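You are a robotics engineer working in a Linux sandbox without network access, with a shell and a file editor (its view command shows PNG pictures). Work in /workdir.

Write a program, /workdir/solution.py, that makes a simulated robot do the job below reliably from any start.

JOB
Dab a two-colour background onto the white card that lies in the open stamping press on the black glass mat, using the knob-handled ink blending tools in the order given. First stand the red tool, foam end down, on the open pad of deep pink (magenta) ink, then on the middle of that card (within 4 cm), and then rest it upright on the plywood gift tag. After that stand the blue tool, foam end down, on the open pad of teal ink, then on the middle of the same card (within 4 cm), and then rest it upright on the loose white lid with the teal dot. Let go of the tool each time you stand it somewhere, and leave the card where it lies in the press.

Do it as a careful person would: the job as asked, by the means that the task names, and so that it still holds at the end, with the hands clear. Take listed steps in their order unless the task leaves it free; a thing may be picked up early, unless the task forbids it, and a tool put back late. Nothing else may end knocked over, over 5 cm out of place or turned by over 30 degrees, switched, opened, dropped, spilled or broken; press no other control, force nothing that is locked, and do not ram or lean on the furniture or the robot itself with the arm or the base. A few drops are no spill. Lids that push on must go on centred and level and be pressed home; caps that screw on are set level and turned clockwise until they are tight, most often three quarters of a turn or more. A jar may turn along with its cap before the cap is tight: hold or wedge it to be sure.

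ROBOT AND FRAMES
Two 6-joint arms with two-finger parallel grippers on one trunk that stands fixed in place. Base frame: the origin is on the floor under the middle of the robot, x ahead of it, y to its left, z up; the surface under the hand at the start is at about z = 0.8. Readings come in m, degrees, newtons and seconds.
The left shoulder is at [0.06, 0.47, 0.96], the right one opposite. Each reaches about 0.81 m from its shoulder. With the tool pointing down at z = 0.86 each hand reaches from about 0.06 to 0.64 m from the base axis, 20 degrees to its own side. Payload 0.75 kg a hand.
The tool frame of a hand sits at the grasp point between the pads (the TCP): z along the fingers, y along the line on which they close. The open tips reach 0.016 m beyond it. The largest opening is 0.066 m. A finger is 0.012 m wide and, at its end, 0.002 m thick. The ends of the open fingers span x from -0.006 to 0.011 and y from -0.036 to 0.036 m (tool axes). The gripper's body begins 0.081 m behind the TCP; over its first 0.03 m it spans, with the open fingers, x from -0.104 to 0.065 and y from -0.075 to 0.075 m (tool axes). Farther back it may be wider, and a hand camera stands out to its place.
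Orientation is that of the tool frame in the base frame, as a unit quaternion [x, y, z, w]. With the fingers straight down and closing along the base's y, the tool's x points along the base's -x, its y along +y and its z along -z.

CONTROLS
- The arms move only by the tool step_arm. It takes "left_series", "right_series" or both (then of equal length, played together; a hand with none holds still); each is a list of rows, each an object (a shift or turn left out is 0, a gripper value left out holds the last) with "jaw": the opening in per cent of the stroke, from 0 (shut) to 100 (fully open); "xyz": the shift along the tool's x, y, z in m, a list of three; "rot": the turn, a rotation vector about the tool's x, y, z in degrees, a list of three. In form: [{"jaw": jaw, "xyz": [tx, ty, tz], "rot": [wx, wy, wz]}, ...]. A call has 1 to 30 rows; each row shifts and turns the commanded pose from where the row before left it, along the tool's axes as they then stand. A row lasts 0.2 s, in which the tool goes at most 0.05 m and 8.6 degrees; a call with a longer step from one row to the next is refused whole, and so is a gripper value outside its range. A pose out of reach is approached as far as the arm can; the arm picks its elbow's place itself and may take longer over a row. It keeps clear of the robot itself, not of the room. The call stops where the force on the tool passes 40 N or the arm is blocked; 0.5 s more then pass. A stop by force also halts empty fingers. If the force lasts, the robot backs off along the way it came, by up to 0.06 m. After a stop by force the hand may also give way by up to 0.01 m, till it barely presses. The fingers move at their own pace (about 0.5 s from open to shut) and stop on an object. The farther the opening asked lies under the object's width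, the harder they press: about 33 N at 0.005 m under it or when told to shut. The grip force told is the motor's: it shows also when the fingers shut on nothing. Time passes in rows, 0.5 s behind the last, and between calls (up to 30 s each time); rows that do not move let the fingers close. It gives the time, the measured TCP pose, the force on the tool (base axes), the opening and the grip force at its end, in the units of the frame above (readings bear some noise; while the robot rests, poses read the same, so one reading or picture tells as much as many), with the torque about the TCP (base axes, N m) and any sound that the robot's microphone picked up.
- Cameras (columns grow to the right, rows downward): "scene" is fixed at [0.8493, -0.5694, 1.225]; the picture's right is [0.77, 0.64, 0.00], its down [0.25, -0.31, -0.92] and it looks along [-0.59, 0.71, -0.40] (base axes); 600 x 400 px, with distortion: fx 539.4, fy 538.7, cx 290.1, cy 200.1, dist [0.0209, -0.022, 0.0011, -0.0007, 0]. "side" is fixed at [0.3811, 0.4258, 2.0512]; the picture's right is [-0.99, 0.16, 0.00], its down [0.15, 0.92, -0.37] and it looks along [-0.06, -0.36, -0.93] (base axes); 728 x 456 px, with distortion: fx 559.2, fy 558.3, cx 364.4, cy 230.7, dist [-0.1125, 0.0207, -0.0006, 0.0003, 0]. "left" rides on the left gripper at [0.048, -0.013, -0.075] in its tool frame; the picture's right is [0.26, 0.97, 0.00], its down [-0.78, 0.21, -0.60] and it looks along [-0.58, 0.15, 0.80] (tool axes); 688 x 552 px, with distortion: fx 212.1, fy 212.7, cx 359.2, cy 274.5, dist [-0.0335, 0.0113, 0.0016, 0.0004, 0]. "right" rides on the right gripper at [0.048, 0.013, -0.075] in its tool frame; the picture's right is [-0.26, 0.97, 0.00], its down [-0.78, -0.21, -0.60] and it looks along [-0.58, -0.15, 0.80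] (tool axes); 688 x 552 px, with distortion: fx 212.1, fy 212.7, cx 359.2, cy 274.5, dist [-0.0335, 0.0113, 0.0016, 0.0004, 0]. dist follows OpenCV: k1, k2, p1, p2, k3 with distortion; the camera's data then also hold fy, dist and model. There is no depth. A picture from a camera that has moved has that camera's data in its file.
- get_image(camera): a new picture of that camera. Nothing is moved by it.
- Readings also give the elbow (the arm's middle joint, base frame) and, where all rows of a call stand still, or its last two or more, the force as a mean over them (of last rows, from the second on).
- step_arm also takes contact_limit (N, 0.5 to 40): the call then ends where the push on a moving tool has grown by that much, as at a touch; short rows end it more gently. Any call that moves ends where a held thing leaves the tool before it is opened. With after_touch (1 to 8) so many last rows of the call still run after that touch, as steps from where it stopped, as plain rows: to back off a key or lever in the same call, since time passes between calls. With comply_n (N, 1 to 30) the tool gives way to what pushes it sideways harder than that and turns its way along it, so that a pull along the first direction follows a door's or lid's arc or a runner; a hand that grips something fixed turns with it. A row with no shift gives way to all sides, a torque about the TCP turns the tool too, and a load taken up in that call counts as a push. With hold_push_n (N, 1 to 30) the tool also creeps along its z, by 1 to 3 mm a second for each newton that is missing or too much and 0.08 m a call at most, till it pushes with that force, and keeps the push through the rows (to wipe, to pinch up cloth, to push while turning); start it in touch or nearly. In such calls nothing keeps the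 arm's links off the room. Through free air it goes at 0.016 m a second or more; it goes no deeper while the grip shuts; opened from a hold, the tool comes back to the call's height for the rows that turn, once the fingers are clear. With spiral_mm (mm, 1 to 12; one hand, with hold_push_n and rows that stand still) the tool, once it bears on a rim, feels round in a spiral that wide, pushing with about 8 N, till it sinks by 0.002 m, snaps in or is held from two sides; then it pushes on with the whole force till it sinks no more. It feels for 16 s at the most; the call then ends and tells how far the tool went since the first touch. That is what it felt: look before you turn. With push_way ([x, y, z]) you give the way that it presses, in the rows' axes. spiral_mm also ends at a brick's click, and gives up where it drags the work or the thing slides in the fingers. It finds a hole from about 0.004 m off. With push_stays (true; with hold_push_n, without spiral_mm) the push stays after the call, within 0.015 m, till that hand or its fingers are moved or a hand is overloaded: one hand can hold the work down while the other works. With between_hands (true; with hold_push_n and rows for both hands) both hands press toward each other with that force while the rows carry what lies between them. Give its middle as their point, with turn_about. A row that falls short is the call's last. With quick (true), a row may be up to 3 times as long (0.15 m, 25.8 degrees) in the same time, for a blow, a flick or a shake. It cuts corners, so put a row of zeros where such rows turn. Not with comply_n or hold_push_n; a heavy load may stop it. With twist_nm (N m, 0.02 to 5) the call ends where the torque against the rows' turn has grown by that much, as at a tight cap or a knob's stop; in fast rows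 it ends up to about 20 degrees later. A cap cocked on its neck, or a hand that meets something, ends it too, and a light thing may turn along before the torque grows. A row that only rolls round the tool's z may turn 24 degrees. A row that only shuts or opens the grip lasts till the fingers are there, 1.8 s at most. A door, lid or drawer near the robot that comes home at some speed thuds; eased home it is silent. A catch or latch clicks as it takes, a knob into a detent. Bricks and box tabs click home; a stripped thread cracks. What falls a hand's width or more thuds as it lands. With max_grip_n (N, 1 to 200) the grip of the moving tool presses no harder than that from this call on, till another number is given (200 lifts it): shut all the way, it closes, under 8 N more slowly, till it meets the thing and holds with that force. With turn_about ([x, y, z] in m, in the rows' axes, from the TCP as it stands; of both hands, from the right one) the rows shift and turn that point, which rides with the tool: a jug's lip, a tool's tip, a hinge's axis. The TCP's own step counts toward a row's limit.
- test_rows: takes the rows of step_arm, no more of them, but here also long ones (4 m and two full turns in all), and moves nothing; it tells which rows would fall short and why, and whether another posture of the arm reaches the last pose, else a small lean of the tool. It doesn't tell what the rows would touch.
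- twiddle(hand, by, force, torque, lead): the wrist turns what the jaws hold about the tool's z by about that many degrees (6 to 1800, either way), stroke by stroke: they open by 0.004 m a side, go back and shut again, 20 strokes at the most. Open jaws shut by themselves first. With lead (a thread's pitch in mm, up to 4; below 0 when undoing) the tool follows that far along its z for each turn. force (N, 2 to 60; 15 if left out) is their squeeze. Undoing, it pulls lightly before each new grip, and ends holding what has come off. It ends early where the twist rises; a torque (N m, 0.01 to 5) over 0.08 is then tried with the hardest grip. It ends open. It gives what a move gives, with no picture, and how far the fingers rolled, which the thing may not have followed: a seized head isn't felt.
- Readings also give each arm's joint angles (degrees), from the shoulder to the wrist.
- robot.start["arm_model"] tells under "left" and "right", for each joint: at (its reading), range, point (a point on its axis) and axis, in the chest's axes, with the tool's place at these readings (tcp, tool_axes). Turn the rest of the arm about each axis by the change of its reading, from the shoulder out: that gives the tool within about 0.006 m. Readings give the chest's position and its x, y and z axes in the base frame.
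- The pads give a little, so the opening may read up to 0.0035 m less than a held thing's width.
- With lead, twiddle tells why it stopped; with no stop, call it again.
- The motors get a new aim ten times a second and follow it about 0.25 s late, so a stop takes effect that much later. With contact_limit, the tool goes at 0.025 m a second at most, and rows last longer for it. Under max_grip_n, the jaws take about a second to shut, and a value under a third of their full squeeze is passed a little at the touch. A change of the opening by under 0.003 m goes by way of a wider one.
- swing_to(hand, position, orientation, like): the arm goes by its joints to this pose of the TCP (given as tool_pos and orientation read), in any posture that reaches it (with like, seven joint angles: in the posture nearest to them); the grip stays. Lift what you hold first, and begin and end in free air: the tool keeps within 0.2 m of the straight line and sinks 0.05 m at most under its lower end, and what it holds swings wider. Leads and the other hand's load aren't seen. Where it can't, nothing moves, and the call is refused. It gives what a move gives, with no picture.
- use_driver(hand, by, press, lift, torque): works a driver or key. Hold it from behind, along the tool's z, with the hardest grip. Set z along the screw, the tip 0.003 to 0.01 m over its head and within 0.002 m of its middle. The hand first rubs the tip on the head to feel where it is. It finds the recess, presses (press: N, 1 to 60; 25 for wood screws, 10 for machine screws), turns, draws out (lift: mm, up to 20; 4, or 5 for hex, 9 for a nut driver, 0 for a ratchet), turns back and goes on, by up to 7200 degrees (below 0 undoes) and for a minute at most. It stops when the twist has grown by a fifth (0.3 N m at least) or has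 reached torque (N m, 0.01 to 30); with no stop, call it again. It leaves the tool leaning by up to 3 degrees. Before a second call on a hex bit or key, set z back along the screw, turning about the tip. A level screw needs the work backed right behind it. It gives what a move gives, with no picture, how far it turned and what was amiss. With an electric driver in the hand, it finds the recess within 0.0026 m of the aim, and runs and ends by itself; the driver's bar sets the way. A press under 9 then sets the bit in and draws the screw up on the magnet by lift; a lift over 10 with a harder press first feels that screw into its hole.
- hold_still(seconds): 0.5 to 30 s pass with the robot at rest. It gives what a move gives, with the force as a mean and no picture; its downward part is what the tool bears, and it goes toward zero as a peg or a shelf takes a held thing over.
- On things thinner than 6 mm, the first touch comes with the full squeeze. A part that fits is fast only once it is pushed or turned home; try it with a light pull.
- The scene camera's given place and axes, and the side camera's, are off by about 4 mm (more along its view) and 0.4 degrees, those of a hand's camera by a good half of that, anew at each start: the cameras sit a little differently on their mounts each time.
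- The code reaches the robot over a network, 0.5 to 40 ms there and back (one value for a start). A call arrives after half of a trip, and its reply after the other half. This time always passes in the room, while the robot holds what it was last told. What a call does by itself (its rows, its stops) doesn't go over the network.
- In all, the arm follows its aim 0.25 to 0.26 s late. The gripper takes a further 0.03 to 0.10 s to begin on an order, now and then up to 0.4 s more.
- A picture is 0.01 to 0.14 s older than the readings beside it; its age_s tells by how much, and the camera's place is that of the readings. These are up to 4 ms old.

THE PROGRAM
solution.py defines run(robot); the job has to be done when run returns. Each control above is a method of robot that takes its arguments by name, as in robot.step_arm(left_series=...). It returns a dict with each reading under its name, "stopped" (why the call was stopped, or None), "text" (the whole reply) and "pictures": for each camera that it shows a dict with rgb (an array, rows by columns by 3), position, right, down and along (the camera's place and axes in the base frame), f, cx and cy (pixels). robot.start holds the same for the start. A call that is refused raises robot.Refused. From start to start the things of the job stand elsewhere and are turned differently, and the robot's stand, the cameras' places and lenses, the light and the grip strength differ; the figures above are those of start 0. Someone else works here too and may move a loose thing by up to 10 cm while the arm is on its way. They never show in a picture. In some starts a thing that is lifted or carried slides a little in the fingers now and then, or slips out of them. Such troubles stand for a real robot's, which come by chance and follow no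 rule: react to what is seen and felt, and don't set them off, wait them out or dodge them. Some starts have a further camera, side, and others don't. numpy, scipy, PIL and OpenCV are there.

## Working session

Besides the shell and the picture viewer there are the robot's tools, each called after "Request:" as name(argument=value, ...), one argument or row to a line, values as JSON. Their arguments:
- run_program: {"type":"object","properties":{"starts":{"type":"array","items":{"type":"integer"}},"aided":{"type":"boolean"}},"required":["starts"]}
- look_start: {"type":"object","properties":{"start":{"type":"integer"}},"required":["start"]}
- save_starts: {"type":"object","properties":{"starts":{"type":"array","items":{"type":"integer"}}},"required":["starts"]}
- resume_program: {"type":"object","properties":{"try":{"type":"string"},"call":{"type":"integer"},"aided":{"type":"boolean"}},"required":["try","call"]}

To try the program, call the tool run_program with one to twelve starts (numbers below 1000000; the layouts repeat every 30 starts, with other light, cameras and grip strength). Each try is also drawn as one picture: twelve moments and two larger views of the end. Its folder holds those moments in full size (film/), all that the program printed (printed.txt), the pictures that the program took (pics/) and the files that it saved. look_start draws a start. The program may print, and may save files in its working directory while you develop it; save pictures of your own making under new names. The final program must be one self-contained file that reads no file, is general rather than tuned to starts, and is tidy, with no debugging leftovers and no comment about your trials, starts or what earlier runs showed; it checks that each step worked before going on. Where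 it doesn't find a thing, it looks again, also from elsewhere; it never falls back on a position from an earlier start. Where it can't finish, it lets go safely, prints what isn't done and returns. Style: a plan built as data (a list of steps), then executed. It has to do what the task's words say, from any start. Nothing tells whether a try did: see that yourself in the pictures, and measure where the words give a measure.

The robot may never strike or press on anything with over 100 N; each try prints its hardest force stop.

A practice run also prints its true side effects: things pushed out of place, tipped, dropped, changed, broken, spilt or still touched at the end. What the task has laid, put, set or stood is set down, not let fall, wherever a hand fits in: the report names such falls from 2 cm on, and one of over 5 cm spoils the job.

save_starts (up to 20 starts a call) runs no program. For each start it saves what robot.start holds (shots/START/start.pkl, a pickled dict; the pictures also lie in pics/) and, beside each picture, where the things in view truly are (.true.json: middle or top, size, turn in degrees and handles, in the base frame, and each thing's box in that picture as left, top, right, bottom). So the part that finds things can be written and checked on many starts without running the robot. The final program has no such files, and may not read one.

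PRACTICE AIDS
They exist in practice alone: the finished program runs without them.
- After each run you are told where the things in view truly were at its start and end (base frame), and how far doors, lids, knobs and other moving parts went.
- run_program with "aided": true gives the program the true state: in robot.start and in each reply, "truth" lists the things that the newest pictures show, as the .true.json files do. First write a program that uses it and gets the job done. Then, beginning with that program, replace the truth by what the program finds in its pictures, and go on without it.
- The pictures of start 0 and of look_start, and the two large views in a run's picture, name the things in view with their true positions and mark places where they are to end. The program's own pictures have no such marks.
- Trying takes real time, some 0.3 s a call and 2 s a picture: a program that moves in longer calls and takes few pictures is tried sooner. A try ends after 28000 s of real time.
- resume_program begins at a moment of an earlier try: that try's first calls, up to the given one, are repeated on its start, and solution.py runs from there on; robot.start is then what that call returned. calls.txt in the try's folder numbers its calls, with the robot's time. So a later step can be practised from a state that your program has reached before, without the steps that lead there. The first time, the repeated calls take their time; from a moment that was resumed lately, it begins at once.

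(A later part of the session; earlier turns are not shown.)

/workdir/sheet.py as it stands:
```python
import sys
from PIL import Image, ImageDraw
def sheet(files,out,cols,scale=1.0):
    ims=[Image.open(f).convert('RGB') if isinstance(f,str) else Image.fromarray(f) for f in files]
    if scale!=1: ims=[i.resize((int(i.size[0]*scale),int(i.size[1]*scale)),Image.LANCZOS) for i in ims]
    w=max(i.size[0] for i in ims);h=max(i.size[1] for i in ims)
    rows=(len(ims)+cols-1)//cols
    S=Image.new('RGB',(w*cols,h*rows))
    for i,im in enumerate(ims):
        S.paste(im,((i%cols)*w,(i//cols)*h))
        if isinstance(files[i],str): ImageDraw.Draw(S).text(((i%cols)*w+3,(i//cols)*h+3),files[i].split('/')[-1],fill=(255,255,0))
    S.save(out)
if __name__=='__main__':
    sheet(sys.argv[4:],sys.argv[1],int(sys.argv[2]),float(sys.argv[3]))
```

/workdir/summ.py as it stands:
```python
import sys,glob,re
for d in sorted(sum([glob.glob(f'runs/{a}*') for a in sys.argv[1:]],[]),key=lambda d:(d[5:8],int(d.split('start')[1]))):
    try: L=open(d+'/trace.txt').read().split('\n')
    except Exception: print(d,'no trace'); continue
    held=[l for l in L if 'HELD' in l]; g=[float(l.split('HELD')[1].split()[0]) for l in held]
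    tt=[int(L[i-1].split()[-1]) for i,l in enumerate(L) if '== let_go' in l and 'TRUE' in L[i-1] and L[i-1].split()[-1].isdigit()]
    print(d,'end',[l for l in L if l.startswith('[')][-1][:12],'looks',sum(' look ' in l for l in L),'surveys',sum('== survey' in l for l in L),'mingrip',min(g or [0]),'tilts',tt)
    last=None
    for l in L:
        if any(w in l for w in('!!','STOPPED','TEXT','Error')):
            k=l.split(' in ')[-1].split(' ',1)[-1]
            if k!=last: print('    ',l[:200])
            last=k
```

Request:
run_program(
  starts=[3,4,5,6,7,8,9,10],
  aided=true,
)

```text
start 3: the program ran to its end; ended at 185 s after 135 calls; force stops 0; side effects: none; picture: runs/013_start3/film.png
truly, at the start (base frame, m): ink blending tool middle [0.463, 0.176, 0.835], turned 142.0 degrees; pink ink pad middle [0.415, 0.06, 0.809], turned -90.0 degrees; card panel middle [0.667, 0.184, 0.81], its own corners [[0.596, 0.237, 0.81], [0.598, 0.128, 0.81], [0.739, 0.131, 0.81], [0.737, 0.24, 0.81]], 100% lying open; plywood gift tag middle [0.408, -0.04, 0.801], turned -70.0 degrees; ink blending tool middle [0.328, 0.229, 0.835], turned -64.0 degrees; teal ink pad middle [0.273, 0.07, 0.809], turned -90.0 degrees; teal ink pad lid middle [0.3, -0.08, 0.806], turned -90.0 degrees; grey ink pad lid middle [0.529, -0.072, 0.82], turned 2.0 degrees; grey ink pad middle [0.529, -0.072, 0.814], turned 2.0 degrees; masking tape strip middle [0.642, 0.076, 0.813], turned -90.0 degrees; background stamp middle [0.67, -0.063, 0.817], turned -89.0 degrees; stamping press lid middle [0.699, -0.046, 0.812], turned to 181.0 degrees (shut 0.0, open 181.0); foam pad middle [0.699, -0.055, 0.807], its own corners [[0.586, 0.023, 0.807], [0.594, -0.143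, 0.806], [0.812, -0.132, 0.807], [0.804, 0.033, 0.807]], 100% lying open; glass craft mat middle [0.708, 0.106, 0.802], turned -90.0 degrees; lilac ink pad middle [0.659, 0.346, 0.814], turned -105.0 degrees; scrap paper sheet middle [0.698, 0.162, 0.809], its own corners [[0.589, 0.244, 0.809], [0.59, 0.079, 0.809], [0.807, 0.08, 0.809], [0.806, 0.246, 0.809]], 100% lying open
truly, at the end (base frame, m): ink blending tool middle [0.406, -0.04, 0.838], turned 115.0 degrees; pink ink pad middle [0.415, 0.06, 0.809], turned -90.0 degrees; card panel middle [0.668, 0.184, 0.81], its own corners [[0.596, 0.237, 0.81], [0.598, 0.128, 0.81], [0.739, 0.131, 0.81], [0.737, 0.24, 0.81]], 100% lying open; plywood gift tag middle [0.409, -0.041, 0.801], turned -70.0 degrees; ink blending tool middle [0.3, -0.086, 0.848], turned -94.0 degrees; teal ink pad middle [0.273, 0.07, 0.809], turned -90.0 degrees; teal ink pad lid middle [0.3, -0.08, 0.806], turned -90.0 degrees; grey ink pad lid middle [0.529, -0.072, 0.82], turned 2.0 degrees; cleaning cloth middle [0.405, -0.674, 0.803], its own corners [[0.296, -0.577, 0.803], [0.305, -0.772, 0.803], [0.502, -0.764, 0.806], [0.493, -0.57, 0.803]], 100% lying open; grey ink pad middle [0.529, -0.072, 0.814], turned 2.0 degrees; masking tape strip middle [0.642, 0.076, 0.813], turned -90.0 degrees; stamping press middle [0.698, 0.16, 0.812], turned -90.0 degrees; scrap paper sheet middle [0.698, 0.163, 0.809], its own corners [[0.589, 0.245, 0.809], [0.59, 0.079, 0.809], [0.807, 0.081, 0.809], [0.806, 0.246, 0.809]], 100% lying open; lilac ink pad middle [0.659, 0.346, 0.814], turned -105.0 degrees; glass craft mat middle [0.708, 0.107, 0.802], turned -90.0 degrees; background stamp middle [0.67, -0.063, 0.817], turned -89.0 degrees
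truly, parts that move: stamping press lid turns from 0 (shut) to 181 (open) degrees: 181 at the start, 181 to 181 on the way, 181 at the end

start 4: the program ran to its end; ended at 168 s after 126 calls; force stops 0; side effects: none; picture: runs/013_start4/film.png
truly, at the start (base frame, m): ink blending tool middle [0.455, 0.194, 0.835], turned 94.0 degrees; pink ink pad middle [0.441, 0.099, 0.809], turned -5.0 degrees; card panel middle [0.667, 0.184, 0.81], its own corners [[0.596, 0.237, 0.81], [0.598, 0.128, 0.81], [0.739, 0.131, 0.81], [0.737, 0.24, 0.81]], 100% lying open; plywood gift tag middle [0.447, -0.058, 0.801], turned -92.0 degrees; ink blending tool middle [0.33, 0.258, 0.835], turned 28.0 degrees; teal ink pad middle [0.276, 0.055, 0.809], turned 70.0 degrees; teal ink pad lid middle [0.3, -0.08, 0.806], turned -90.0 degrees; grey ink pad lid middle [0.529, -0.072, 0.82], turned 2.0 degrees; grey ink pad middle [0.529, -0.072, 0.814], turned 2.0 degrees; lilac ink pad middle [0.659, 0.346, 0.814], turned -105.0 degrees; stamping press middle [0.698, 0.16, 0.812], turned -90.0 degrees; scrap paper sheet middle [0.698, 0.162, 0.809], its own corners [[0.589, 0.244, 0.809], [0.59, 0.079, 0.809], [0.807, 0.08, 0.809], [0.806, 0.246, 0.809]], 100% lying open; masking tape strip middle [0.642, 0.076, 0.813], turned -90.0 degrees
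truly, at the end (base frame, m): ink blending tool middle [0.446, -0.058, 0.838], turned 117.0 degrees; pink ink pad middle [0.441, 0.099, 0.809], turned -5.0 degrees; card panel middle [0.667, 0.184, 0.81], its own corners [[0.595, 0.236, 0.81], [0.598, 0.128, 0.81], [0.739, 0.131, 0.81], [0.736, 0.24, 0.81]], 100% lying open; plywood gift tag middle [0.447, -0.059, 0.801], turned -92.0 degrees; ink blending tool middle [0.3, -0.083, 0.848], turned 9.0 degrees; teal ink pad middle [0.276, 0.055, 0.809], turned 69.0 degrees; teal ink pad lid middle [0.3, -0.08, 0.806], turned -90.0 degrees; grey ink pad lid middle [0.529, -0.072, 0.82], turned 2.0 degrees; cleaning cloth middle [0.405, -0.674, 0.803], its own corners [[0.296, -0.577, 0.803], [0.305, -0.772, 0.803], [0.502, -0.764, 0.806], [0.493, -0.57, 0.803]], 100% lying open; grey ink pad middle [0.529, -0.072, 0.814], turned 2.0 degrees; masking tape strip middle [0.642, 0.076, 0.813], turned -90.0 degrees; scrap paper sheet middle [0.698, 0.162, 0.809], its own corners [[0.588, 0.244, 0.809], [0.59, 0.079, 0.809], [0.807, 0.08, 0.809], [0.806, 0.246, 0.809]], 100% lying open; stamping press middle [0.698, 0.16, 0.812], turned -90.0 degrees; lilac ink pad middle [0.659, 0.346, 0.814], turned -105.0 degrees; glass craft mat middle [0.708, 0.107, 0.802], turned -90.0 degrees
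truly, parts that move: stamping press lid turns from 0 (shut) to 181 (open) degrees: 181 at the start, 181 to 181 on the way, 181 at the end

start 5: the program ran to its end; ended at 29 s after 22 calls; force stops 4, the hardest at 40 N; side effects: none; picture: runs/013_start5/film.png
truly, at the start (base frame, m): ink blending tool middle [0.42, 0.226, 0.835], turned -44.0 degrees; pink ink pad middle [0.415, 0.11, 0.809], turned -90.0 degrees; card panel middle [0.667, 0.234, 0.81], its own corners [[0.596, 0.286, 0.81], [0.598, 0.177, 0.81], [0.739, 0.181, 0.81], [0.737, 0.29, 0.81]], 100% lying open; plywood gift tag middle [0.402, -0.168, 0.801], turned 140.0 degrees; ink blending tool middle [0.33, 0.261, 0.835], turned 6.0 degrees; teal ink pad middle [0.286, 0.141, 0.809], turned -168.0 degrees; teal ink pad lid middle [0.3, -0.03, 0.806], turned -90.0 degrees; grey ink pad lid middle [0.529, -0.022, 0.82], turned 2.0 degrees; grey ink pad middle [0.529, -0.022, 0.814], turned 2.0 degrees; background stamp middle [0.67, -0.014, 0.817], turned -89.0 degrees; masking tape strip middle [0.642, 0.126, 0.813], turned -90.0 degrees; stamping press lid middle [0.699, 0.004, 0.812], turned to 181.0 degrees (shut 0.0, open 181.0); foam pad middle [0.699, -0.005, 0.807], its own corners [[0.586, 0.073, 0.807], [0.594, -0.093, 0.806], [0.812, -0.083, 0.807], [0.804, 0.083, 0.807]], 100% lying open; spare card panel middle [0.62, -0.3, 0.8], its own corners [[0.553, -0.243, 0.8], [0.547, -0.35, 0.8], [0.687, -0.358, 0.8], [0.693, -0.25, 0.8]], 100% lying open; glass craft mat middle [0.708, 0.156, 0.802], turned -90.0 degrees; lilac ink pad middle [0.659, 0.396, 0.814], turned -105.0 degrees
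truly, at the end (base frame, m): ink blending tool middle [0.42, 0.226, 0.835], turned -44.0 degrees; pink ink pad middle [0.415, 0.11, 0.809], turned -90.0 degrees; card panel middle [0.667, 0.234, 0.81], its own corners [[0.596, 0.286, 0.81], [0.598, 0.177, 0.81], [0.739, 0.181, 0.81], [0.737, 0.29, 0.81]], 100% lying open; plywood gift tag middle [0.402, -0.168, 0.801], turned 140.0 degrees; ink blending tool middle [0.33, 0.261, 0.835], turned 6.0 degrees; teal ink pad middle [0.286, 0.141, 0.809], turned -168.0 degrees; teal ink pad lid middle [0.3, -0.03, 0.806], turned -90.0 degrees; background stamp middle [0.67, -0.014, 0.817], turned -89.0 degrees; grey ink pad lid middle [0.529, -0.022, 0.82], turned 2.0 degrees; grey ink pad middle [0.529, -0.022, 0.814], turned 2.0 degrees; stamping press lid middle [0.699, 0.004, 0.812], turned to 181.0 degrees (shut 0.0, open 181.0); foam pad middle [0.699, -0.005, 0.807], its own corners [[0.586, 0.073, 0.807], [0.594, -0.093, 0.806], [0.812, -0.083, 0.807], [0.804, 0.083, 0.807]], 100% lying open; masking tape strip middle [0.642, 0.126, 0.813], turned -90.0 degrees; glass craft mat middle [0.708, 0.156, 0.802], turned -90.0 degrees; spare card panel middle [0.62, -0.3, 0.8], its own corners [[0.553, -0.243, 0.8], [0.547, -0.35, 0.8], [0.687, -0.358, 0.8], [0.693, -0.25, 0.8]], 100% lying open; flower cling stamp middle [0.83, -0.235, 0.818], turned -82.0 degrees
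truly, parts that move: stamping press lid turns from 0 (shut) to 181 (open) degrees: 181 at the start, 181 to 181 on the way, 181 at the end
CRASH _out(tool, place)
    ~~~~~~~~~~~~~^^^^^^^^^^^^^
  File "solution.py", line 779, in carry_out
    raise Setback(reason)
<run_path>.Setback: stopped in row 3 (left hand): the force on the tool passed its limit at 40 N (the readings are from after the stop); the commanded pose is now the measured one

start 6: the program ran to its end; ended at 171 s after 130 calls; force stops 0; side effects: none; picture: runs/013_start6/film.png
truly, at the start (base frame, m): ink blending tool middle [0.451, 0.131, 0.835], turned -110.0 degrees; pink ink pad middle [0.417, 0.028, 0.809], turned 3.0 degrees; card panel middle [0.667, 0.184, 0.81], its own corners [[0.596, 0.236, 0.81], [0.598, 0.127, 0.81], [0.739, 0.131, 0.81], [0.737, 0.24, 0.81]], 100% lying open; plywood gift tag middle [0.341, -0.172, 0.801], turned -160.0 degrees; ink blending tool middle [0.295, 0.245, 0.835], turned -132.0 degrees; teal ink pad middle [0.292, 0.111, 0.809], turned 180.0 degrees; teal ink pad lid middle [0.3, -0.08, 0.806], turned -90.0 degrees; grey ink pad lid middle [0.529, -0.072, 0.82], turned 2.0 degrees; grey ink pad middle [0.529, -0.072, 0.814], turned 2.0 degrees; masking tape strip middle [0.642, 0.076, 0.813], turned -90.0 degrees; lilac ink pad middle [0.659, 0.346, 0.814], turned -105.0 degrees; stamping press middle [0.698, 0.16, 0.812], turned -90.0 degrees; scrap paper sheet middle [0.698, 0.162, 0.809], its own corners [[0.589, 0.244, 0.809], [0.59, 0.079, 0.809], [0.807, 0.08, 0.809], [0.806, 0.245, 0.809]], 100% lying open; glass craft mat middle [0.708, 0.106, 0.802], turned -90.0 degrees; background stamp middle [0.67,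 -0.064, 0.817], turned -89.0 degrees; stamping press lid middle [0.699, -0.046, 0.812], turned to 181.0 degrees (shut 0.0, open 181.0)
truly, at the end (base frame, m): ink blending tool middle [0.341, -0.172, 0.838], turned -117.0 degrees; pink ink pad middle [0.417, 0.028, 0.809], turned 3.0 degrees; card panel middle [0.668, 0.184, 0.81], its own corners [[0.596, 0.237, 0.81], [0.599, 0.128, 0.81], [0.739, 0.131, 0.81], [0.737, 0.24, 0.81]], 100% lying open; plywood gift tag middle [0.341, -0.172, 0.801], turned -160.0 degrees; ink blending tool middle [0.299, -0.086, 0.848], turned -169.0 degrees; teal ink pad middle [0.29, 0.111, 0.809], turned 180.0 degrees; teal ink pad lid middle [0.3, -0.08, 0.806], turned -90.0 degrees; cleaning cloth middle [0.405, -0.674, 0.803], its own corners [[0.296, -0.577, 0.803], [0.305, -0.772, 0.803], [0.501, -0.764, 0.806], [0.493, -0.57, 0.803]], 100% lying open; grey ink pad lid middle [0.529, -0.072, 0.82], turned 2.0 degrees; masking tape strip middle [0.642, 0.076, 0.813], turned -90.0 degrees; grey ink pad middle [0.529, -0.072, 0.814], turned 2.0 degrees; stamping press middle [0.698, 0.16, 0.812], turned -90.0 degrees; scrap paper sheet middle [0.698, 0.162, 0.809], its own corners [[0.589, 0.245, 0.809], [0.59, 0.079, 0.809], [0.807, 0.08, 0.809], [0.806, 0.246, 0.809]], 100% lying open; lilac ink pad middle [0.659, 0.346, 0.814], turned -105.0 degrees; glass craft mat middle [0.708, 0.106, 0.802], turned -90.0 degrees
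truly, parts that move: stamping press lid turns from 0 (shut) to 181 (open) degrees: 181 at the start, 181 to 181 on the way, 181 at the end

start 7: the program ran to its end; ended at 181 s after 129 calls; force stops 0; side effects: none; picture: runs/013_start7/film.png
truly, at the start (base frame, m): ink blending tool middle [0.469, 0.143, 0.835], turned -92.0 degrees; pink ink pad middle [0.474, 0.038, 0.809], turned -169.0 degrees; card panel middle [0.717, 0.184, 0.81], its own corners [[0.646, 0.237, 0.81], [0.648, 0.128, 0.81], [0.789, 0.131, 0.81], [0.787, 0.24, 0.81]], 100% lying open; plywood gift tag middle [0.469, -0.11, 0.801], turned -162.0 degrees; ink blending tool middle [0.317, 0.183, 0.835], turned -33.0 degrees; teal ink pad middle [0.344, 0.036, 0.809], turned 178.0 degrees; teal ink pad lid middle [0.35, -0.08, 0.806], turned -90.0 degrees; grey ink pad lid middle [0.579, -0.072, 0.82], turned 2.0 degrees; grey ink pad middle [0.579, -0.072, 0.814], turned 2.0 degrees
truly, at the end (base frame, m): ink blending tool middle [0.467, -0.11, 0.838], turned -114.0 degrees; pink ink pad middle [0.474, 0.038, 0.809], turned -169.0 degrees; card panel middle [0.718, 0.184, 0.81], its own corners [[0.647, 0.237, 0.81], [0.649, 0.128, 0.81], [0.79, 0.131, 0.81], [0.788, 0.24, 0.81]], 100% lying open; plywood gift tag middle [0.469, -0.11, 0.801], turned -162.0 degrees; ink blending tool middle [0.348, -0.082, 0.848], turned -49.0 degrees; teal ink pad middle [0.341, 0.038, 0.809], turned 177.0 degrees; teal ink pad lid middle [0.35, -0.08, 0.806], turned -90.0 degrees; grey ink pad lid middle [0.579, -0.072, 0.82], turned 2.0 degrees; cleaning cloth middle [0.455, -0.674, 0.803], its own corners [[0.346, -0.577, 0.803], [0.355, -0.772, 0.803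], [0.552, -0.764, 0.806], [0.543, -0.57, 0.803]], 100% lying open; grey ink pad middle [0.579, -0.072, 0.814], turned 2.0 degrees; masking tape strip middle [0.692, 0.076, 0.813], turned -90.0 degrees
truly, parts that move: stamping press lid turns from 0 (shut) to 181 (open) degrees: 181 at the start, 181 to 181 on the way, 181 at the end

start 8: the program ran to its end; ended at 181 s after 133 calls; force stops 0; side effects: none; picture: runs/013_start8/film.png
truly, at the start (base frame, m): ink blending tool middle [0.461, 0.171, 0.835], turned 105.0 degrees; pink ink pad middle [0.432, 0.072, 0.809], turned -87.0 degrees; card panel middle [0.667, 0.184, 0.81], its own corners [[0.596, 0.236, 0.81], [0.598, 0.127, 0.81], [0.739, 0.131, 0.81], [0.737, 0.24, 0.81]], 100% lying open; plywood gift tag middle [0.418, -0.135, 0.801], turned 59.0 degrees; ink blending tool middle [0.267, 0.216, 0.835], turned 2.0 degrees; teal ink pad middle [0.288, 0.044, 0.809], turned -144.0 degrees; teal ink pad lid middle [0.3, -0.08, 0.806], turned -90.0 degrees; grey ink pad lid middle [0.529, -0.072, 0.82], turned 2.0 degrees; grey ink pad middle [0.529, -0.072, 0.814], turned 2.0 degrees; lilac ink pad middle [0.659, 0.346, 0.814], turned -105.0 degrees; masking tape strip middle [0.642, 0.076, 0.813], turned -90.0 degrees
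truly, at the end (base frame, m): ink blending tool middle [0.416, -0.135, 0.838], turned 70.0 degrees; pink ink pad middle [0.432, 0.072, 0.809], turned -87.0 degrees; card panel middle [0.668, 0.184, 0.81], its own corners [[0.596, 0.237, 0.81], [0.598, 0.128, 0.81], [0.739, 0.131, 0.81], [0.737, 0.24, 0.81]], 100% lying open; plywood gift tag middle [0.418, -0.135, 0.801], turned 59.0 degrees; ink blending tool middle [0.3, -0.083, 0.848], turned -34.0 degrees; teal ink pad middle [0.288, 0.044, 0.809], turned -144.0 degrees; teal ink pad lid middle [0.3, -0.08, 0.806], turned -90.0 degrees; grey ink pad lid middle [0.529, -0.072, 0.82], turned 2.0 degrees; cleaning cloth middle [0.405, -0.674, 0.803], its own corners [[0.296, -0.577, 0.803], [0.305, -0.772, 0.803], [0.501, -0.764, 0.806], [0.493, -0.57, 0.803]], 100% lying open; grey ink pad middle [0.529, -0.072, 0.814], turned 2.0 degrees; masking tape strip middle [0.642, 0.076, 0.813], turned -90.0 degrees; stamping press middle [0.698, 0.16, 0.812], turned -90.0 degrees; scrap paper sheet middle [0.698, 0.163, 0.809], its own corners [[0.589, 0.245, 0.809], [0.59, 0.079, 0.809], [0.807, 0.08, 0.809], [0.806, 0.246, 0.809]], 100% lying open; lilac ink pad middle [0.659, 0.346, 0.814], turned -105.0 degrees; glass craft mat middle [0.708, 0.106, 0.802], turned -90.0 degrees
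truly, parts that move: stamping press lid turns from 0 (shut) to 181 (open) degrees: 181 at the start, 181 to 181 on the way, 181 at the end

start 9: the program ran to its end; ended at 170 s after 132 calls; force stops 0; side effects: dauber is still touched; picture: runs/013_start9/film.png
truly, at the start (base frame, m): ink blending tool middle [0.446, 0.145, 0.835], turned -80.0 degrees; pink ink pad middle [0.416, 0.045, 0.809], turned -170.0 degrees; card panel middle [0.667, 0.184, 0.81], its own corners [[0.596, 0.236, 0.81], [0.598, 0.127, 0.81], [0.739, 0.131, 0.81], [0.737, 0.24, 0.81]], 100% lying open; plywood gift tag middle [0.41, -0.06, 0.801], turned -90.0 degrees; ink blending tool middle [0.265, 0.186, 0.835], turned -122.0 degrees; teal ink pad middle [0.289, 0.04, 0.809], turned -9.0 degrees; teal ink pad lid middle [0.3, -0.08, 0.806], turned -90.0 degrees; grey ink pad lid middle [0.529, -0.072, 0.82], turned 2.0 degrees; lilac ink pad middle [0.659, 0.346, 0.814], turned -105.0 degrees; grey ink pad middle [0.529, -0.072, 0.814], turned 2.0 degrees; masking tape strip middle [0.642, 0.076, 0.813], turned -90.0 degrees; stamping press middle [0.698, 0.16, 0.812], turned -90.0 degrees; scrap paper sheet middle [0.698, 0.162, 0.809], its own corners [[0.589, 0.244, 0.809], [0.59, 0.079, 0.809], [0.807, 0.08, 0.809], [0.806, 0.245, 0.809]], 100% lying open; glass craft mat middle [0.708, 0.106, 0.802], turned -90.0 degrees
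truly, at the end (base frame, m): ink blending tool middle [0.41, -0.06, 0.838], turned -88.0 degrees; pink ink pad middle [0.414, 0.046, 0.809], turned -171.0 degrees; card panel middle [0.668, 0.184, 0.81], its own corners [[0.596, 0.237, 0.81], [0.599, 0.128, 0.81], [0.74, 0.131, 0.81], [0.737, 0.24, 0.81]], 100% lying open; plywood gift tag middle [0.41, -0.06, 0.801], turned -90.0 degrees; ink blending tool middle [0.668, 0.187, 0.846], turned -91.0 degrees; teal ink pad middle [0.289, 0.04, 0.809], turned -9.0 degrees; teal ink pad lid middle [0.3, -0.08, 0.806], turned -90.0 degrees; stamping press middle [0.698, 0.16, 0.812], turned -90.0 degrees; scrap paper sheet middle [0.698, 0.163, 0.809], its own corners [[0.589, 0.245, 0.809], [0.59, 0.079, 0.809], [0.808, 0.08, 0.809], [0.807, 0.246, 0.809]], 100% lying open; glass craft mat middle [0.708, 0.106, 0.802], turned -90.0 degrees; masking tape strip middle [0.642, 0.076, 0.813], turned -90.0 degrees; lilac ink pad middle [0.659, 0.346, 0.814], turned -105.0 degrees; lilac ink pad lid middle [0.778, 0.355, 0.811], turned -91.0 degrees; stamping press lid middle [0.699, -0.046, 0.812], turned to 181.0 degrees (shut 0.0, open 181.0); foam pad middle [0.699, -0.055, 0.807], its own corners [[0.586, 0.023, 0.807], [0.594, -0.143, 0.806], [0.812, -0.133, 0.807], [0.804, 0.033, 0.807]], 100% lying open; background stamp middle [0.67, -0.064, 0.817], turned -89.0 degrees
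truly, parts that move: stamping press lid turns from 0 (shut) to 181 (open) degrees: 181 at the start, 181 to 181 on the way, 181 at the end
CRASH ion.py", line 844, in run
    try: _run(P())
         ~~~~^^^^^
  File "solution.py", line 786, in run
    job.carry_out(tool, place)
    ~~~~~~~~~~~~~^^^^^^^^^^^^^
  File "solution.py", line 779, in carry_out
    raise Setback(reason)
<run_path>.Setback: the blue tool has not come down on the card

start 10: the program ran to its end; ended at 88 s after 72 calls; force stops 0; side effects: dauber is still touched; picture: runs/013_start10/film.png
truly, at the start (base frame, m): ink blending tool middle [0.462, 0.216, 0.835], turned 7.0 degrees; pink ink pad middle [0.418, 0.086, 0.809], turned -83.0 degrees; card panel middle [0.667, 0.234, 0.81], its own corners [[0.596, 0.286, 0.81], [0.598, 0.177, 0.81], [0.739, 0.181, 0.81], [0.737, 0.29, 0.81]], 100% lying open; plywood gift tag middle [0.413, -0.004, 0.801], turned -102.0 degrees; ink blending tool middle [0.298, 0.22, 0.835], turned 136.0 degrees; teal ink pad middle [0.275, 0.108, 0.809], turned -172.0 degrees; teal ink pad lid middle [0.3, -0.03, 0.806], turned -90.0 degrees; grey ink pad lid middle [0.529, -0.022, 0.82], turned 2.0 degrees; grey ink pad middle [0.529, -0.022, 0.814], turned 2.0 degrees; background stamp middle [0.67, -0.014, 0.817], turned -89.0 degrees; masking tape strip middle [0.642, 0.126, 0.813], turned -90.0 degrees; stamping press lid middle [0.699, 0.004, 0.812], turned to 181.0 degrees (shut 0.0, open 181.0); foam pad middle [0.699, -0.005, 0.807], its own corners [[0.586, 0.073, 0.807], [0.594, -0.093, 0.806], [0.812, -0.083, 0.807], [0.804, 0.083, 0.807]], 100% lying open; spare card panel middle [0.62, -0.3, 0.8], its own corners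 [[0.553, -0.243, 0.8], [0.547, -0.35, 0.8], [0.687, -0.358, 0.8], [0.693, -0.25, 0.8]], 100% lying open; lilac ink pad middle [0.659, 0.396, 0.814], turned -105.0 degrees; stamping press middle [0.698, 0.21, 0.812], turned -90.0 degrees
truly, at the end (base frame, m): ink blending tool middle [0.667, 0.236, 0.845], turned 18.0 degrees; pink ink pad middle [0.418, 0.086, 0.809], turned -83.0 degrees; card panel middle [0.667, 0.233, 0.81], its own corners [[0.596, 0.287, 0.81], [0.598, 0.178, 0.81], [0.739, 0.18, 0.81], [0.737, 0.289, 0.81]], 100% lying open; plywood gift tag middle [0.413, -0.004, 0.801], turned -102.0 degrees; ink blending tool middle [0.298, 0.22, 0.835], turned 136.0 degrees; teal ink pad middle [0.275, 0.108, 0.809], turned -172.0 degrees; teal ink pad lid middle [0.3, -0.03, 0.806], turned -90.0 degrees; stamping press middle [0.698, 0.21, 0.812], turned -90.0 degrees; scrap paper sheet middle [0.698, 0.212, 0.809], its own corners [[0.589, 0.294, 0.809], [0.59, 0.129, 0.809], [0.807, 0.13, 0.809], [0.806, 0.295, 0.809]], 100% lying open; glass craft mat middle [0.708, 0.156, 0.802], turned -90.0 degrees; masking tape strip middle [0.642, 0.126, 0.813], turned -90.0 degrees; lilac ink pad middle [0.659, 0.396, 0.814], turned -105.0 degrees; lilac ink pad lid middle [0.778, 0.405, 0.811], turned -91.0 degrees; bar magnet middle [0.897, 0.27, 0.807], turned -86.0 degrees; stamping press lid middle [0.699, 0.004, 0.812], turned to 181.0 degrees (shut 0.0, open 181.0); foam pad middle [0.699, -0.005, 0.807], its own corners [[0.586, 0.073, 0.807], [0.594, -0.093, 0.806], [0.812, -0.083, 0.807], [0.804, 0.083, 0.807]], 100% lying open
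truly, parts that move: stamping press lid turns from 0 (shut) to 181 (open) degrees: 181 at the start, 181 to 181 on the way, 181 at the end
CRASH tion.py", line 844, in run
    try: _run(P())
         ~~~~^^^^^
  File "solution.py", line 786, in run
    job.carry_out(tool, place)
    ~~~~~~~~~~~~~^^^^^^^^^^^^^
  File "solution.py", line 779, in carry_out
    raise Setback(reason)
<run_path>.Setback: the red tool has not come down on the card
```

```bash
cd /workdir && python summ.py 013
```

```text
runs/013_start3 end [135 185.1]  looks 55 surveys 1 mingrip 0.68 tilts [0, 1, 6, 2, 3, 1]
     [ 44  59.6] !! Setback in set_down the red tool has not come down on the card
runs/013_start4 end [126 168.4]  looks 51 surveys 1 mingrip 0.69 tilts [3, 2, 4, 1, 3, 2]
runs/013_start5 end [ 22  28.8]  looks 5 surveys 2 mingrip 0 tilts []
     [  9  16.7] STOPPED stopped in row 3 (left hand): the force on the tool passed its limit at 40 N (the readings are from after the stop); the commanded pose is now the measured one
     [ 17  24.1] STOPPED stopped in row 2 (left hand): the force on the tool passed its limit at 40 N (the readings are from after the stop); the commanded pose is now the measured one
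     [ 22  28.8] STOPPED stopped in row 3 (left hand): the force on the tool passed its limit at 40 N (the readings are from after the stop); the commanded pose is now the measured one
runs/013_start6 end [130 170.9]  looks 53 surveys 1 mingrip 0.68 tilts [0, 1, 2, 3, 5, 1]
runs/013_start7 end [129 181.3]  looks 52 surveys 1 mingrip 0.83 tilts [2, 1, 1, 2, 1, 1]
runs/013_start8 end [133 181.2]  looks 55 surveys 1 mingrip 0.69 tilts [1, 1, 1, 1, 3, 1]
runs/013_start9 end [132 169.9]  looks 54 surveys 1 mingrip 0.61 tilts [3, 2, 3, 2]
     [103 132.8] !! Setback in set_down the blue tool has not come down on the card
runs/013_start10 end [ 72  88.4]  looks 29 surveys 1 mingrip 0.75 tilts [1]
     [ 43  54.9] !! Setback in set_down the red tool has not come down on the card
```

```bash
cd /workdir; cut -c1-220 runs/013_start5/trace.txt | head -32; cat runs/013_start5/calls.txt | cut -c1-150 | head -24; echo; grep -n -B4 -A12 -m1 '!!' runs/013_start10/trace.txt | cut -c1-230; grep -B3 '!! Setback in set_down' runs/013_start9/trace.txt runs/013_start3/trace.txt | grep look | cut -c1-250
```

```text
[  2   3.2] == survey pink pad teal pad lid card red tool blue tool tag
[  3   4.5] go [0.357, 0.173, 1.04] [5. 0.] err [ 1.3 -1.6 -1.2] [-0.  -0.2] e 72 Fz -2.9 w 0.066
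[  4   4.5] look [-2.6  1.4 -0.5] [-0.6  1.7  0.8] pink*0.98/1.0 teal*0.98/1.0 lid*0.94/0.8 red *0.98/1.0 blue*1.00/1.0 
[  5   9.4] go [0.414, 0.117, 1.04] [30.  0.] err [-0.3  0.2 -2.2] [-0.4  0.3] e 77 Fz 7.2 w 0.066
[  6   9.4] look [-2.   0.8  0.5] [-6.8 -3.8  7.8] pink*0.98/0.7 lid*0.97/0.4 red *0.65/1.0 card*0.81/1.0 tag*0.99/1.0 
[  6   9.4] == stand red tool pink pad
[  6   9.4] == pick_up red tool 1.134
[  7  15.4] go [0.627, -0.067, 0.898] [64.2  2.2] err [-0.4  1.3 -0.7] [-0.4  0.2] e 14 Fz 2.2 w 0.066
[  8  15.4] look [-2.   0.8  0.5] [-2.5 -1.4  2.9] red :0.37/1.0 
[  8  15.4] == survey red tool
[  9  16.7] STOPPED stopped in row 3 (left hand): the force on the tool passed its limit at 40 N (the readings are from after the stop); the commanded pose is now the measured one
[  9  16.7] !! Setback in survey stopped in row 3 (left hand): the force on the tool passed its limit at 40 N (the readings are from after the stop); the commanded pose is now the measured one
[  9  16.7] !! Setback in pick_up stopped in row 3 (left hand): the force on the tool passed its limit at 40 N (the readings are from after the stop); the commanded pose is now the measured one
[  9  16.7] !! Setback in stand stopped in row 3 (left hand): the force on the tool passed its limit at 40 N (the readings are from after the stop); the commanded pose is now the measured one
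[  9  16.7] == recover
[ 10  17.6] jaws (100, 100) 0.066 0.1
[ 12  19.4] STOPPED stopped in row 3 (left hand): the force on the tool passed its limit at 40 N (the readings are from after the stop); the commanded pose is now the measured one
[ 12  19.4] !! Setback in recover stopped in row 3 (left hand): the force on the tool passed its limit at 40 N (the readings are from after the stop); the commanded pose is now the measured one
[ 12  19.4] == recover
[ 13  20.5] jaws (100, 100) 0.066 0.0
[ 15  23.0] go [0.621, -0.061, 0.936] [62.9  2.6] err [0.6 0.2 6.6] [0.4 0.1] e 18 Fz -3.0 w 0.066
[ 16  23.0] look [-2.   0.8  0.5] [-2.3 -1.3  2.6] red :0.48/1.0 
[ 16  23.0] == stand red tool pink pad
[ 16  23.0] == pick_up red tool 1.134
[ 17  24.1] STOPPED stopped in row 2 (left hand): the force on the tool passed its limit at 40 N (the readings are from after the stop); the commanded pose is now the measured one
[ 17  24.1] !! Setback in pick_up stopped in row 2 (left hand): the force on the tool passed its limit at 40 N (the readings are from after the stop); the commanded pose is now the measured one
[ 17  24.1] !! Setback in stand stopped in row 2 (left hand): the force on the tool passed its limit at 40 N (the readings are from after the stop); the commanded pose is now the measured one
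[ 17  24.1] == recover
[ 18  25.0] jaws (100, 100) 0.066 0.1
[ 20  27.5] go [0.618, -0.058, 0.975] [63.7  2.8] err [ 0.7  0.  -4.3] [-0.4  0.2] e 17 Fz -3.4 w 0.066
[ 21  27.5] look [-2.   0.8  0.5] [-2.2 -1.2  2.5] red :0.36/1.0 
[ 21  27.5] == stand red tool pink pad
1 2.1 s swing_to
2 3.2 s swing_to
3 4.5 s step_arm
4 4.6 s get_image
5 9.4 s step_arm
6 9.4 s get_image
7 15.4 s step_arm
8 15.4 s get_image
9 16.7 s step_arm
10 17.6 s step_arm
11 18.4 s swing_to
12 19.4 s step_arm
13 20.5 s step_arm
14 21.3 s swing_to
15 23.0 s step_arm
16 23.0 s get_image
17 24.1 s step_arm
18 25.0 s step_arm
19 25.8 s swing_to
20 27.5 s step_arm
21 27.5 s get_image
22 28.8 s step_arm

48-[ 40  51.6] go [0.669, 0.229, 0.872] [29.   3.4] err [ 0.4 -1.4 -0.3] [-0.  -0.1] e 42 Fz 0.9 w 0.0198
49-[ 41  53.3] go [0.669, 0.229, 0.863] [29.   3.4] err [ 0.5 -1.6  2.8] [ 0.7 -0.2] e 43 Fz 7.4 w 0.0198
50-[ 42  54.9] go [0.669, 0.229, 0.859] [29.   3.4] err [ 0.5 -1.5  6.8] [ 0.6 -0.1] e 43 Fz 3.1 w 0.0198
51-[ 43  54.9] look [-2.4  0.5  2.9] [4.2 4.2 3.9] card:1.00/0.2 HELD 0.89 knob [ 6.5 -1.1 -1.6] axis 29 tilt [-0.4  0.3] footz 0.8084 TRUE z 0.8095 tilt 1
52:[ 43  54.9] !! Setback in set_down the red tool has not come down on the card
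53-[ 43  54.9] !! Setback in stand the red tool has not come down on the card
54-[ 43  54.9] == recover
55-[ 44  57.1] go [0.67, 0.227, 0.895] [29.6  3.3] err [-0.7 -0.6 -1.2] [-0.5  0.1] e 40 Fz -9.2 w 0.0198
56-[ 45  57.1] look [-2.2  0.4  2.9] [3.6 3.7 3.8] card*0.83/0.4 HELD 0.82 knob [ 6.6 -1.  -1.7] axis 29 tilt [-0.5  0. ] footz 0.8373 TRUE z 0.8385 tilt 1
57-[ 45  57.1] == stand red tool card
58-[ 45  57.1] == set_down card
59-[ 45  57.1] == hover card
60-[ 46  59.3] go [0.618, 0.207, 0.909] [28.5  2.9] err [ 1.4 -0.7  3.5] [ 0.5 -0.2] e 55 Fz -0.8 w 0.0198
61-[ 47  59.3] look [-2.6  0.5  3. ] [5.4 2.4 2.6] card*0.89/0.6 HELD 0.75 knob [ 6.  -0.9 -1.9] axis 30 tilt [0.4 0.3] footz 0.8546 TRUE z 0.8565 tilt 1
62-[ 48  61.6] go [0.668, 0.231, 0.882] [29.3  4. ] err [-1.   0.1 -0.6] [-0.1 -0.2] e 44 Fz 6.3 w 0.0198
63-[ 49  61.6] look [-2.5  0.4  2.7] [4.6 3.6 3.6] card*0.97/0.3 HELD 0.87 knob [ 6.3 -0.9 -1.7] axis 30 tilt [-0.3 -0.1] footz 0.8241 TRUE z 0.8255 tilt 1
64-[ 50  63.3] go [0.669, 0.229, 0.872] [28.9  3.6] err [-1.8  0.5 -2.5] [-0.3  0.3] e 43 Fz 1.9 w 0.0198
runs/013_start9/trace.txt-[103 132.8] look [1.6 1.1 1.8] [-0.4 -4.   5.8] card:1.00/0.2 HELD 0.64 knob [ 6.6 -1.4 -1.6] axis 32 tilt [-1.  1.] footz 0.8098 TRUE z 0.8105 tilt 5
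runs/013_start9/trace.txt-[112 144.3] look [0.9 1.5 1.4] [ 2.9 -1.9  5.4] card:1.00/0.2 HELD 0.71 knob [ 5.9 -1.5 -1.8] axis 34 tilt [-1.1  0.1] footz 0.8099 TRUE z 0.8095 tilt 3
runs/013_start9/trace.txt-[122 157.1] look [-0.7  1.7  1.3] [7.9 0.3 3.3] card:0.94/0.2 HELD 0.65 knob [ 5.8 -1.8 -1.6] axis 34 tilt [-0.5  0.7] footz 0.8079 TRUE z 0.8105 tilt 3
runs/013_start9/trace.txt-[132 169.9] look [-1.4  1.6  1.2] [9.9 1.5 2.8] card:0.92/0.2 HELD 0.64 knob [ 6.5 -1.6 -1.7] axis 33 tilt [-0.6  0.4] footz 0.8068 TRUE z 0.8105 tilt 4
runs/013_start3/trace.txt-[ 44  59.6] look [1.3 0.7 3.8] [ 1.4 -0.9 -1.1] card:1.00/0.2 HELD 0.78 knob [ 4.3  3.  -3.3] axis 35 tilt [-0.3  0. ] footz 0.8094 TRUE z 0.8095 tilt 1
```

View /workdir/runs/013_start5/film.png

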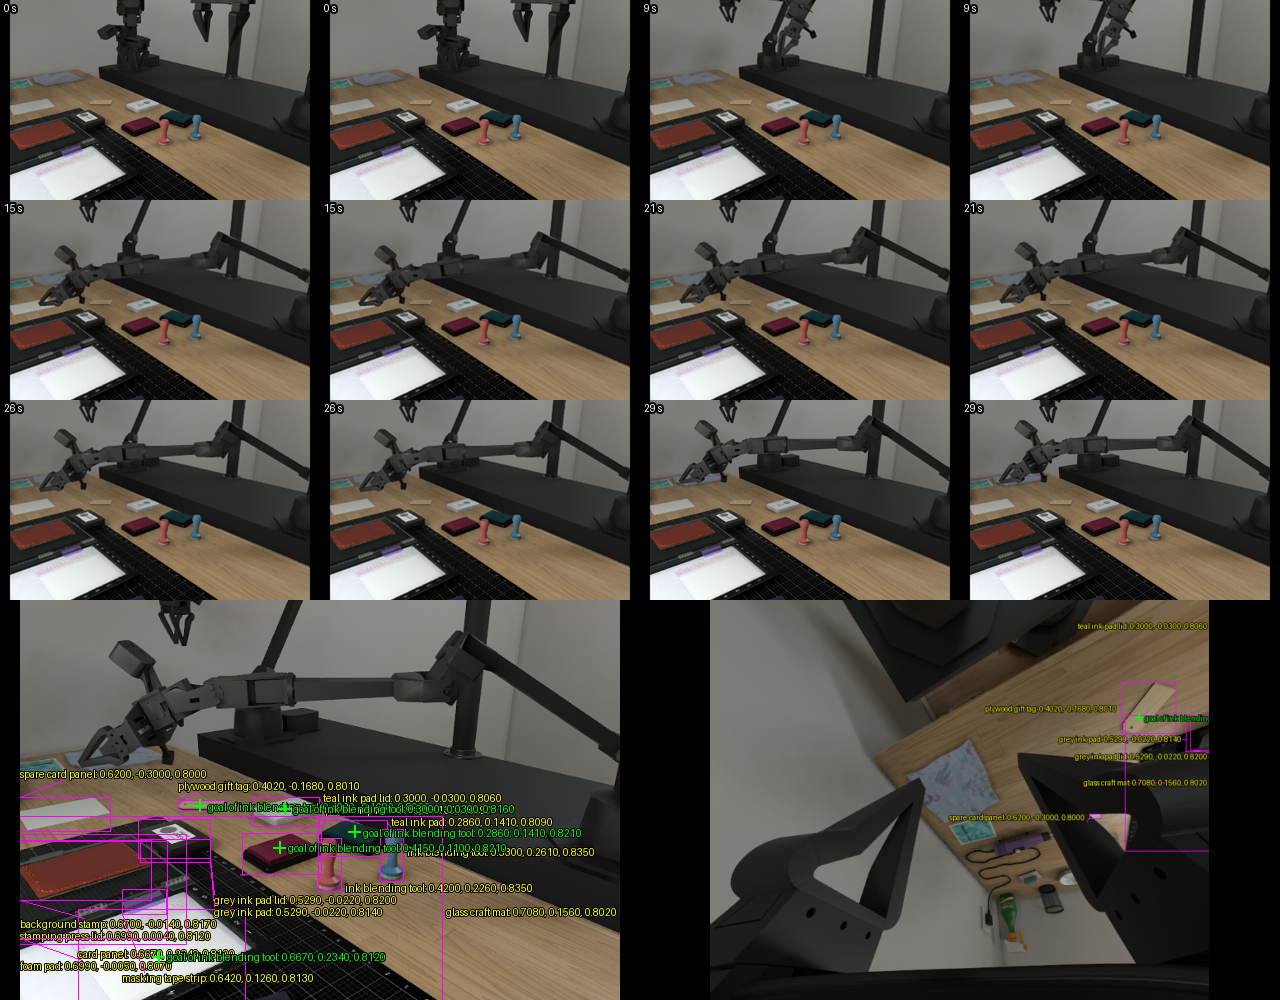

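```bash
cd /workdir && python - <<'E'
import cv2
from sheet import sheet
fs=['runs/013_start5/ov_006.jpg','runs/013_start9/ov_099.jpg','runs/013_start9/ov_103.jpg','runs/013_start9/ov_132.jpg']
import os
fs=[f for f in fs if os.path.exists(f)]; print(fs)
sheet([cv2.imread(f)[...,::-1] for f in fs],'v/a.png',2,1)
E
grep -h ' go ' runs/012_start2/trace.txt | awk '{for(i=1;i<=NF;i++) if($i=="e") printf "%s ",$(i+1)} END{print ""}'; sed -n '/^\[ 9[2-9]/p;/^\[10[0-3]/p' runs/013_start9/trace.txt | cut -c1-230
```

```text
['runs/013_start5/ov_006.jpg', 'runs/013_start9/ov_103.jpg', 'runs/013_start9/ov_132.jpg']
72 77 72 98 96 94 92 78 78 77 77 77 82 90 86 83 81 60 16 12 14 13 23 96 82 76 76 50 25 25 25 58 135 133 132 131 107 105 105 105 105 107 117 114 112 111 63 16 38 39 53 57 48 41 38 74 66 68 68 75 72 
[ 92 117.9] go [0.283, 0.028, 0.876] [37.7  2.7] err [-0.4  0.3 -0.9] [-0.  -0.1] e 102 Fz 3.5 w 0.066
[ 93 117.9] look [-0.7  1.8  3. ] [2.5 5.3 0.3] pink*0.95/0.7 teal*0.83/1.0 lid*0.71/0.8 card*0.68/0.3 red *0.70/1.0 blue*0.98/1.0 tag:0.30/0.8 
[ 94 119.6] jaws (50, 42, 35, 0) 0.0196 27.2
[ 95 121.3] go [0.284, 0.027, 0.901] [38.1  2.5] err [0.3 0.2 0.2] [-0.  0.] e 101 Fz -10.8 w 0.0196
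[ 96 121.3] look [-1.5  1.4  2.8] [ 1.   5.5 -0.6] pink*0.96/1.0 teal*1.00/0.5 lid*0.96/0.7 card*0.89/0.5 red :0.58/0.2 tag*0.98/0.5 HELD 0.93 knob [ 3.7 -2.2 -3. ] axis 37 tilt [-1.7  1.5] footz 0.8418 TRUE z 0.8435 tilt 1
[ 96 121.3] == set_down card
[ 96 121.3] == hover card
[ 97 126.1] go [0.626, 0.199, 0.911] [37.4  1.4] err [ 0.6 -0.3  0.1] [ 0.1 -0. ] e 62 Fz -1.0 w 0.0196
[ 98 126.1] look [1.3 1.1 2. ] [-1.9 -3.9  7.1] card*0.67/0.8 HELD 0.71 knob [ 5.3 -1.6 -2. ] axis 34 tilt [-2.9 -2. ] footz 0.8582 TRUE z 0.8555 tilt 0
[ 99 129.0] go [0.683, 0.184, 0.878] [35.6 -4.1] err [ 0.9 -1.4  0.9] [0.2 0.1] e 36 Fz 6.3 w 0.0196
[100 129.0] look [1.6 1.1 1.8] [-0.4 -4.1  6. ] card*1.00/0.3 HELD 0.75 knob [ 5.8 -1.6 -1.4] axis 33 tilt [-1.1  0.3] footz 0.8233 TRUE z 0.8235 tilt 4
[101 130.9] go [0.682, 0.184, 0.87] [34.8 -4.4] err [-1.2 -0.4  0. ] [-0.2 -0.1] e 37 Fz 5.5 w 0.0196
[102 132.8] go [0.682, 0.184, 0.861] [34.8 -4.4] err [ 0.7 -1.3  4. ] [ 0.6 -0.3] e 37 Fz 8.0 w 0.0196
[103 132.8] look [1.6 1.1 1.8] [-0.4 -4.   5.8] card:1.00/0.2 HELD 0.64 knob [ 6.6 -1.4 -1.6] axis 32 tilt [-1.  1.] footz 0.8098 TRUE z 0.8105 tilt 5
[103 132.8] !! Setback in set_down the blue tool has not come down on the card
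[103 132.8] !! Setback in stand the blue tool has not come down on the card
[103 132.8] == recover
```

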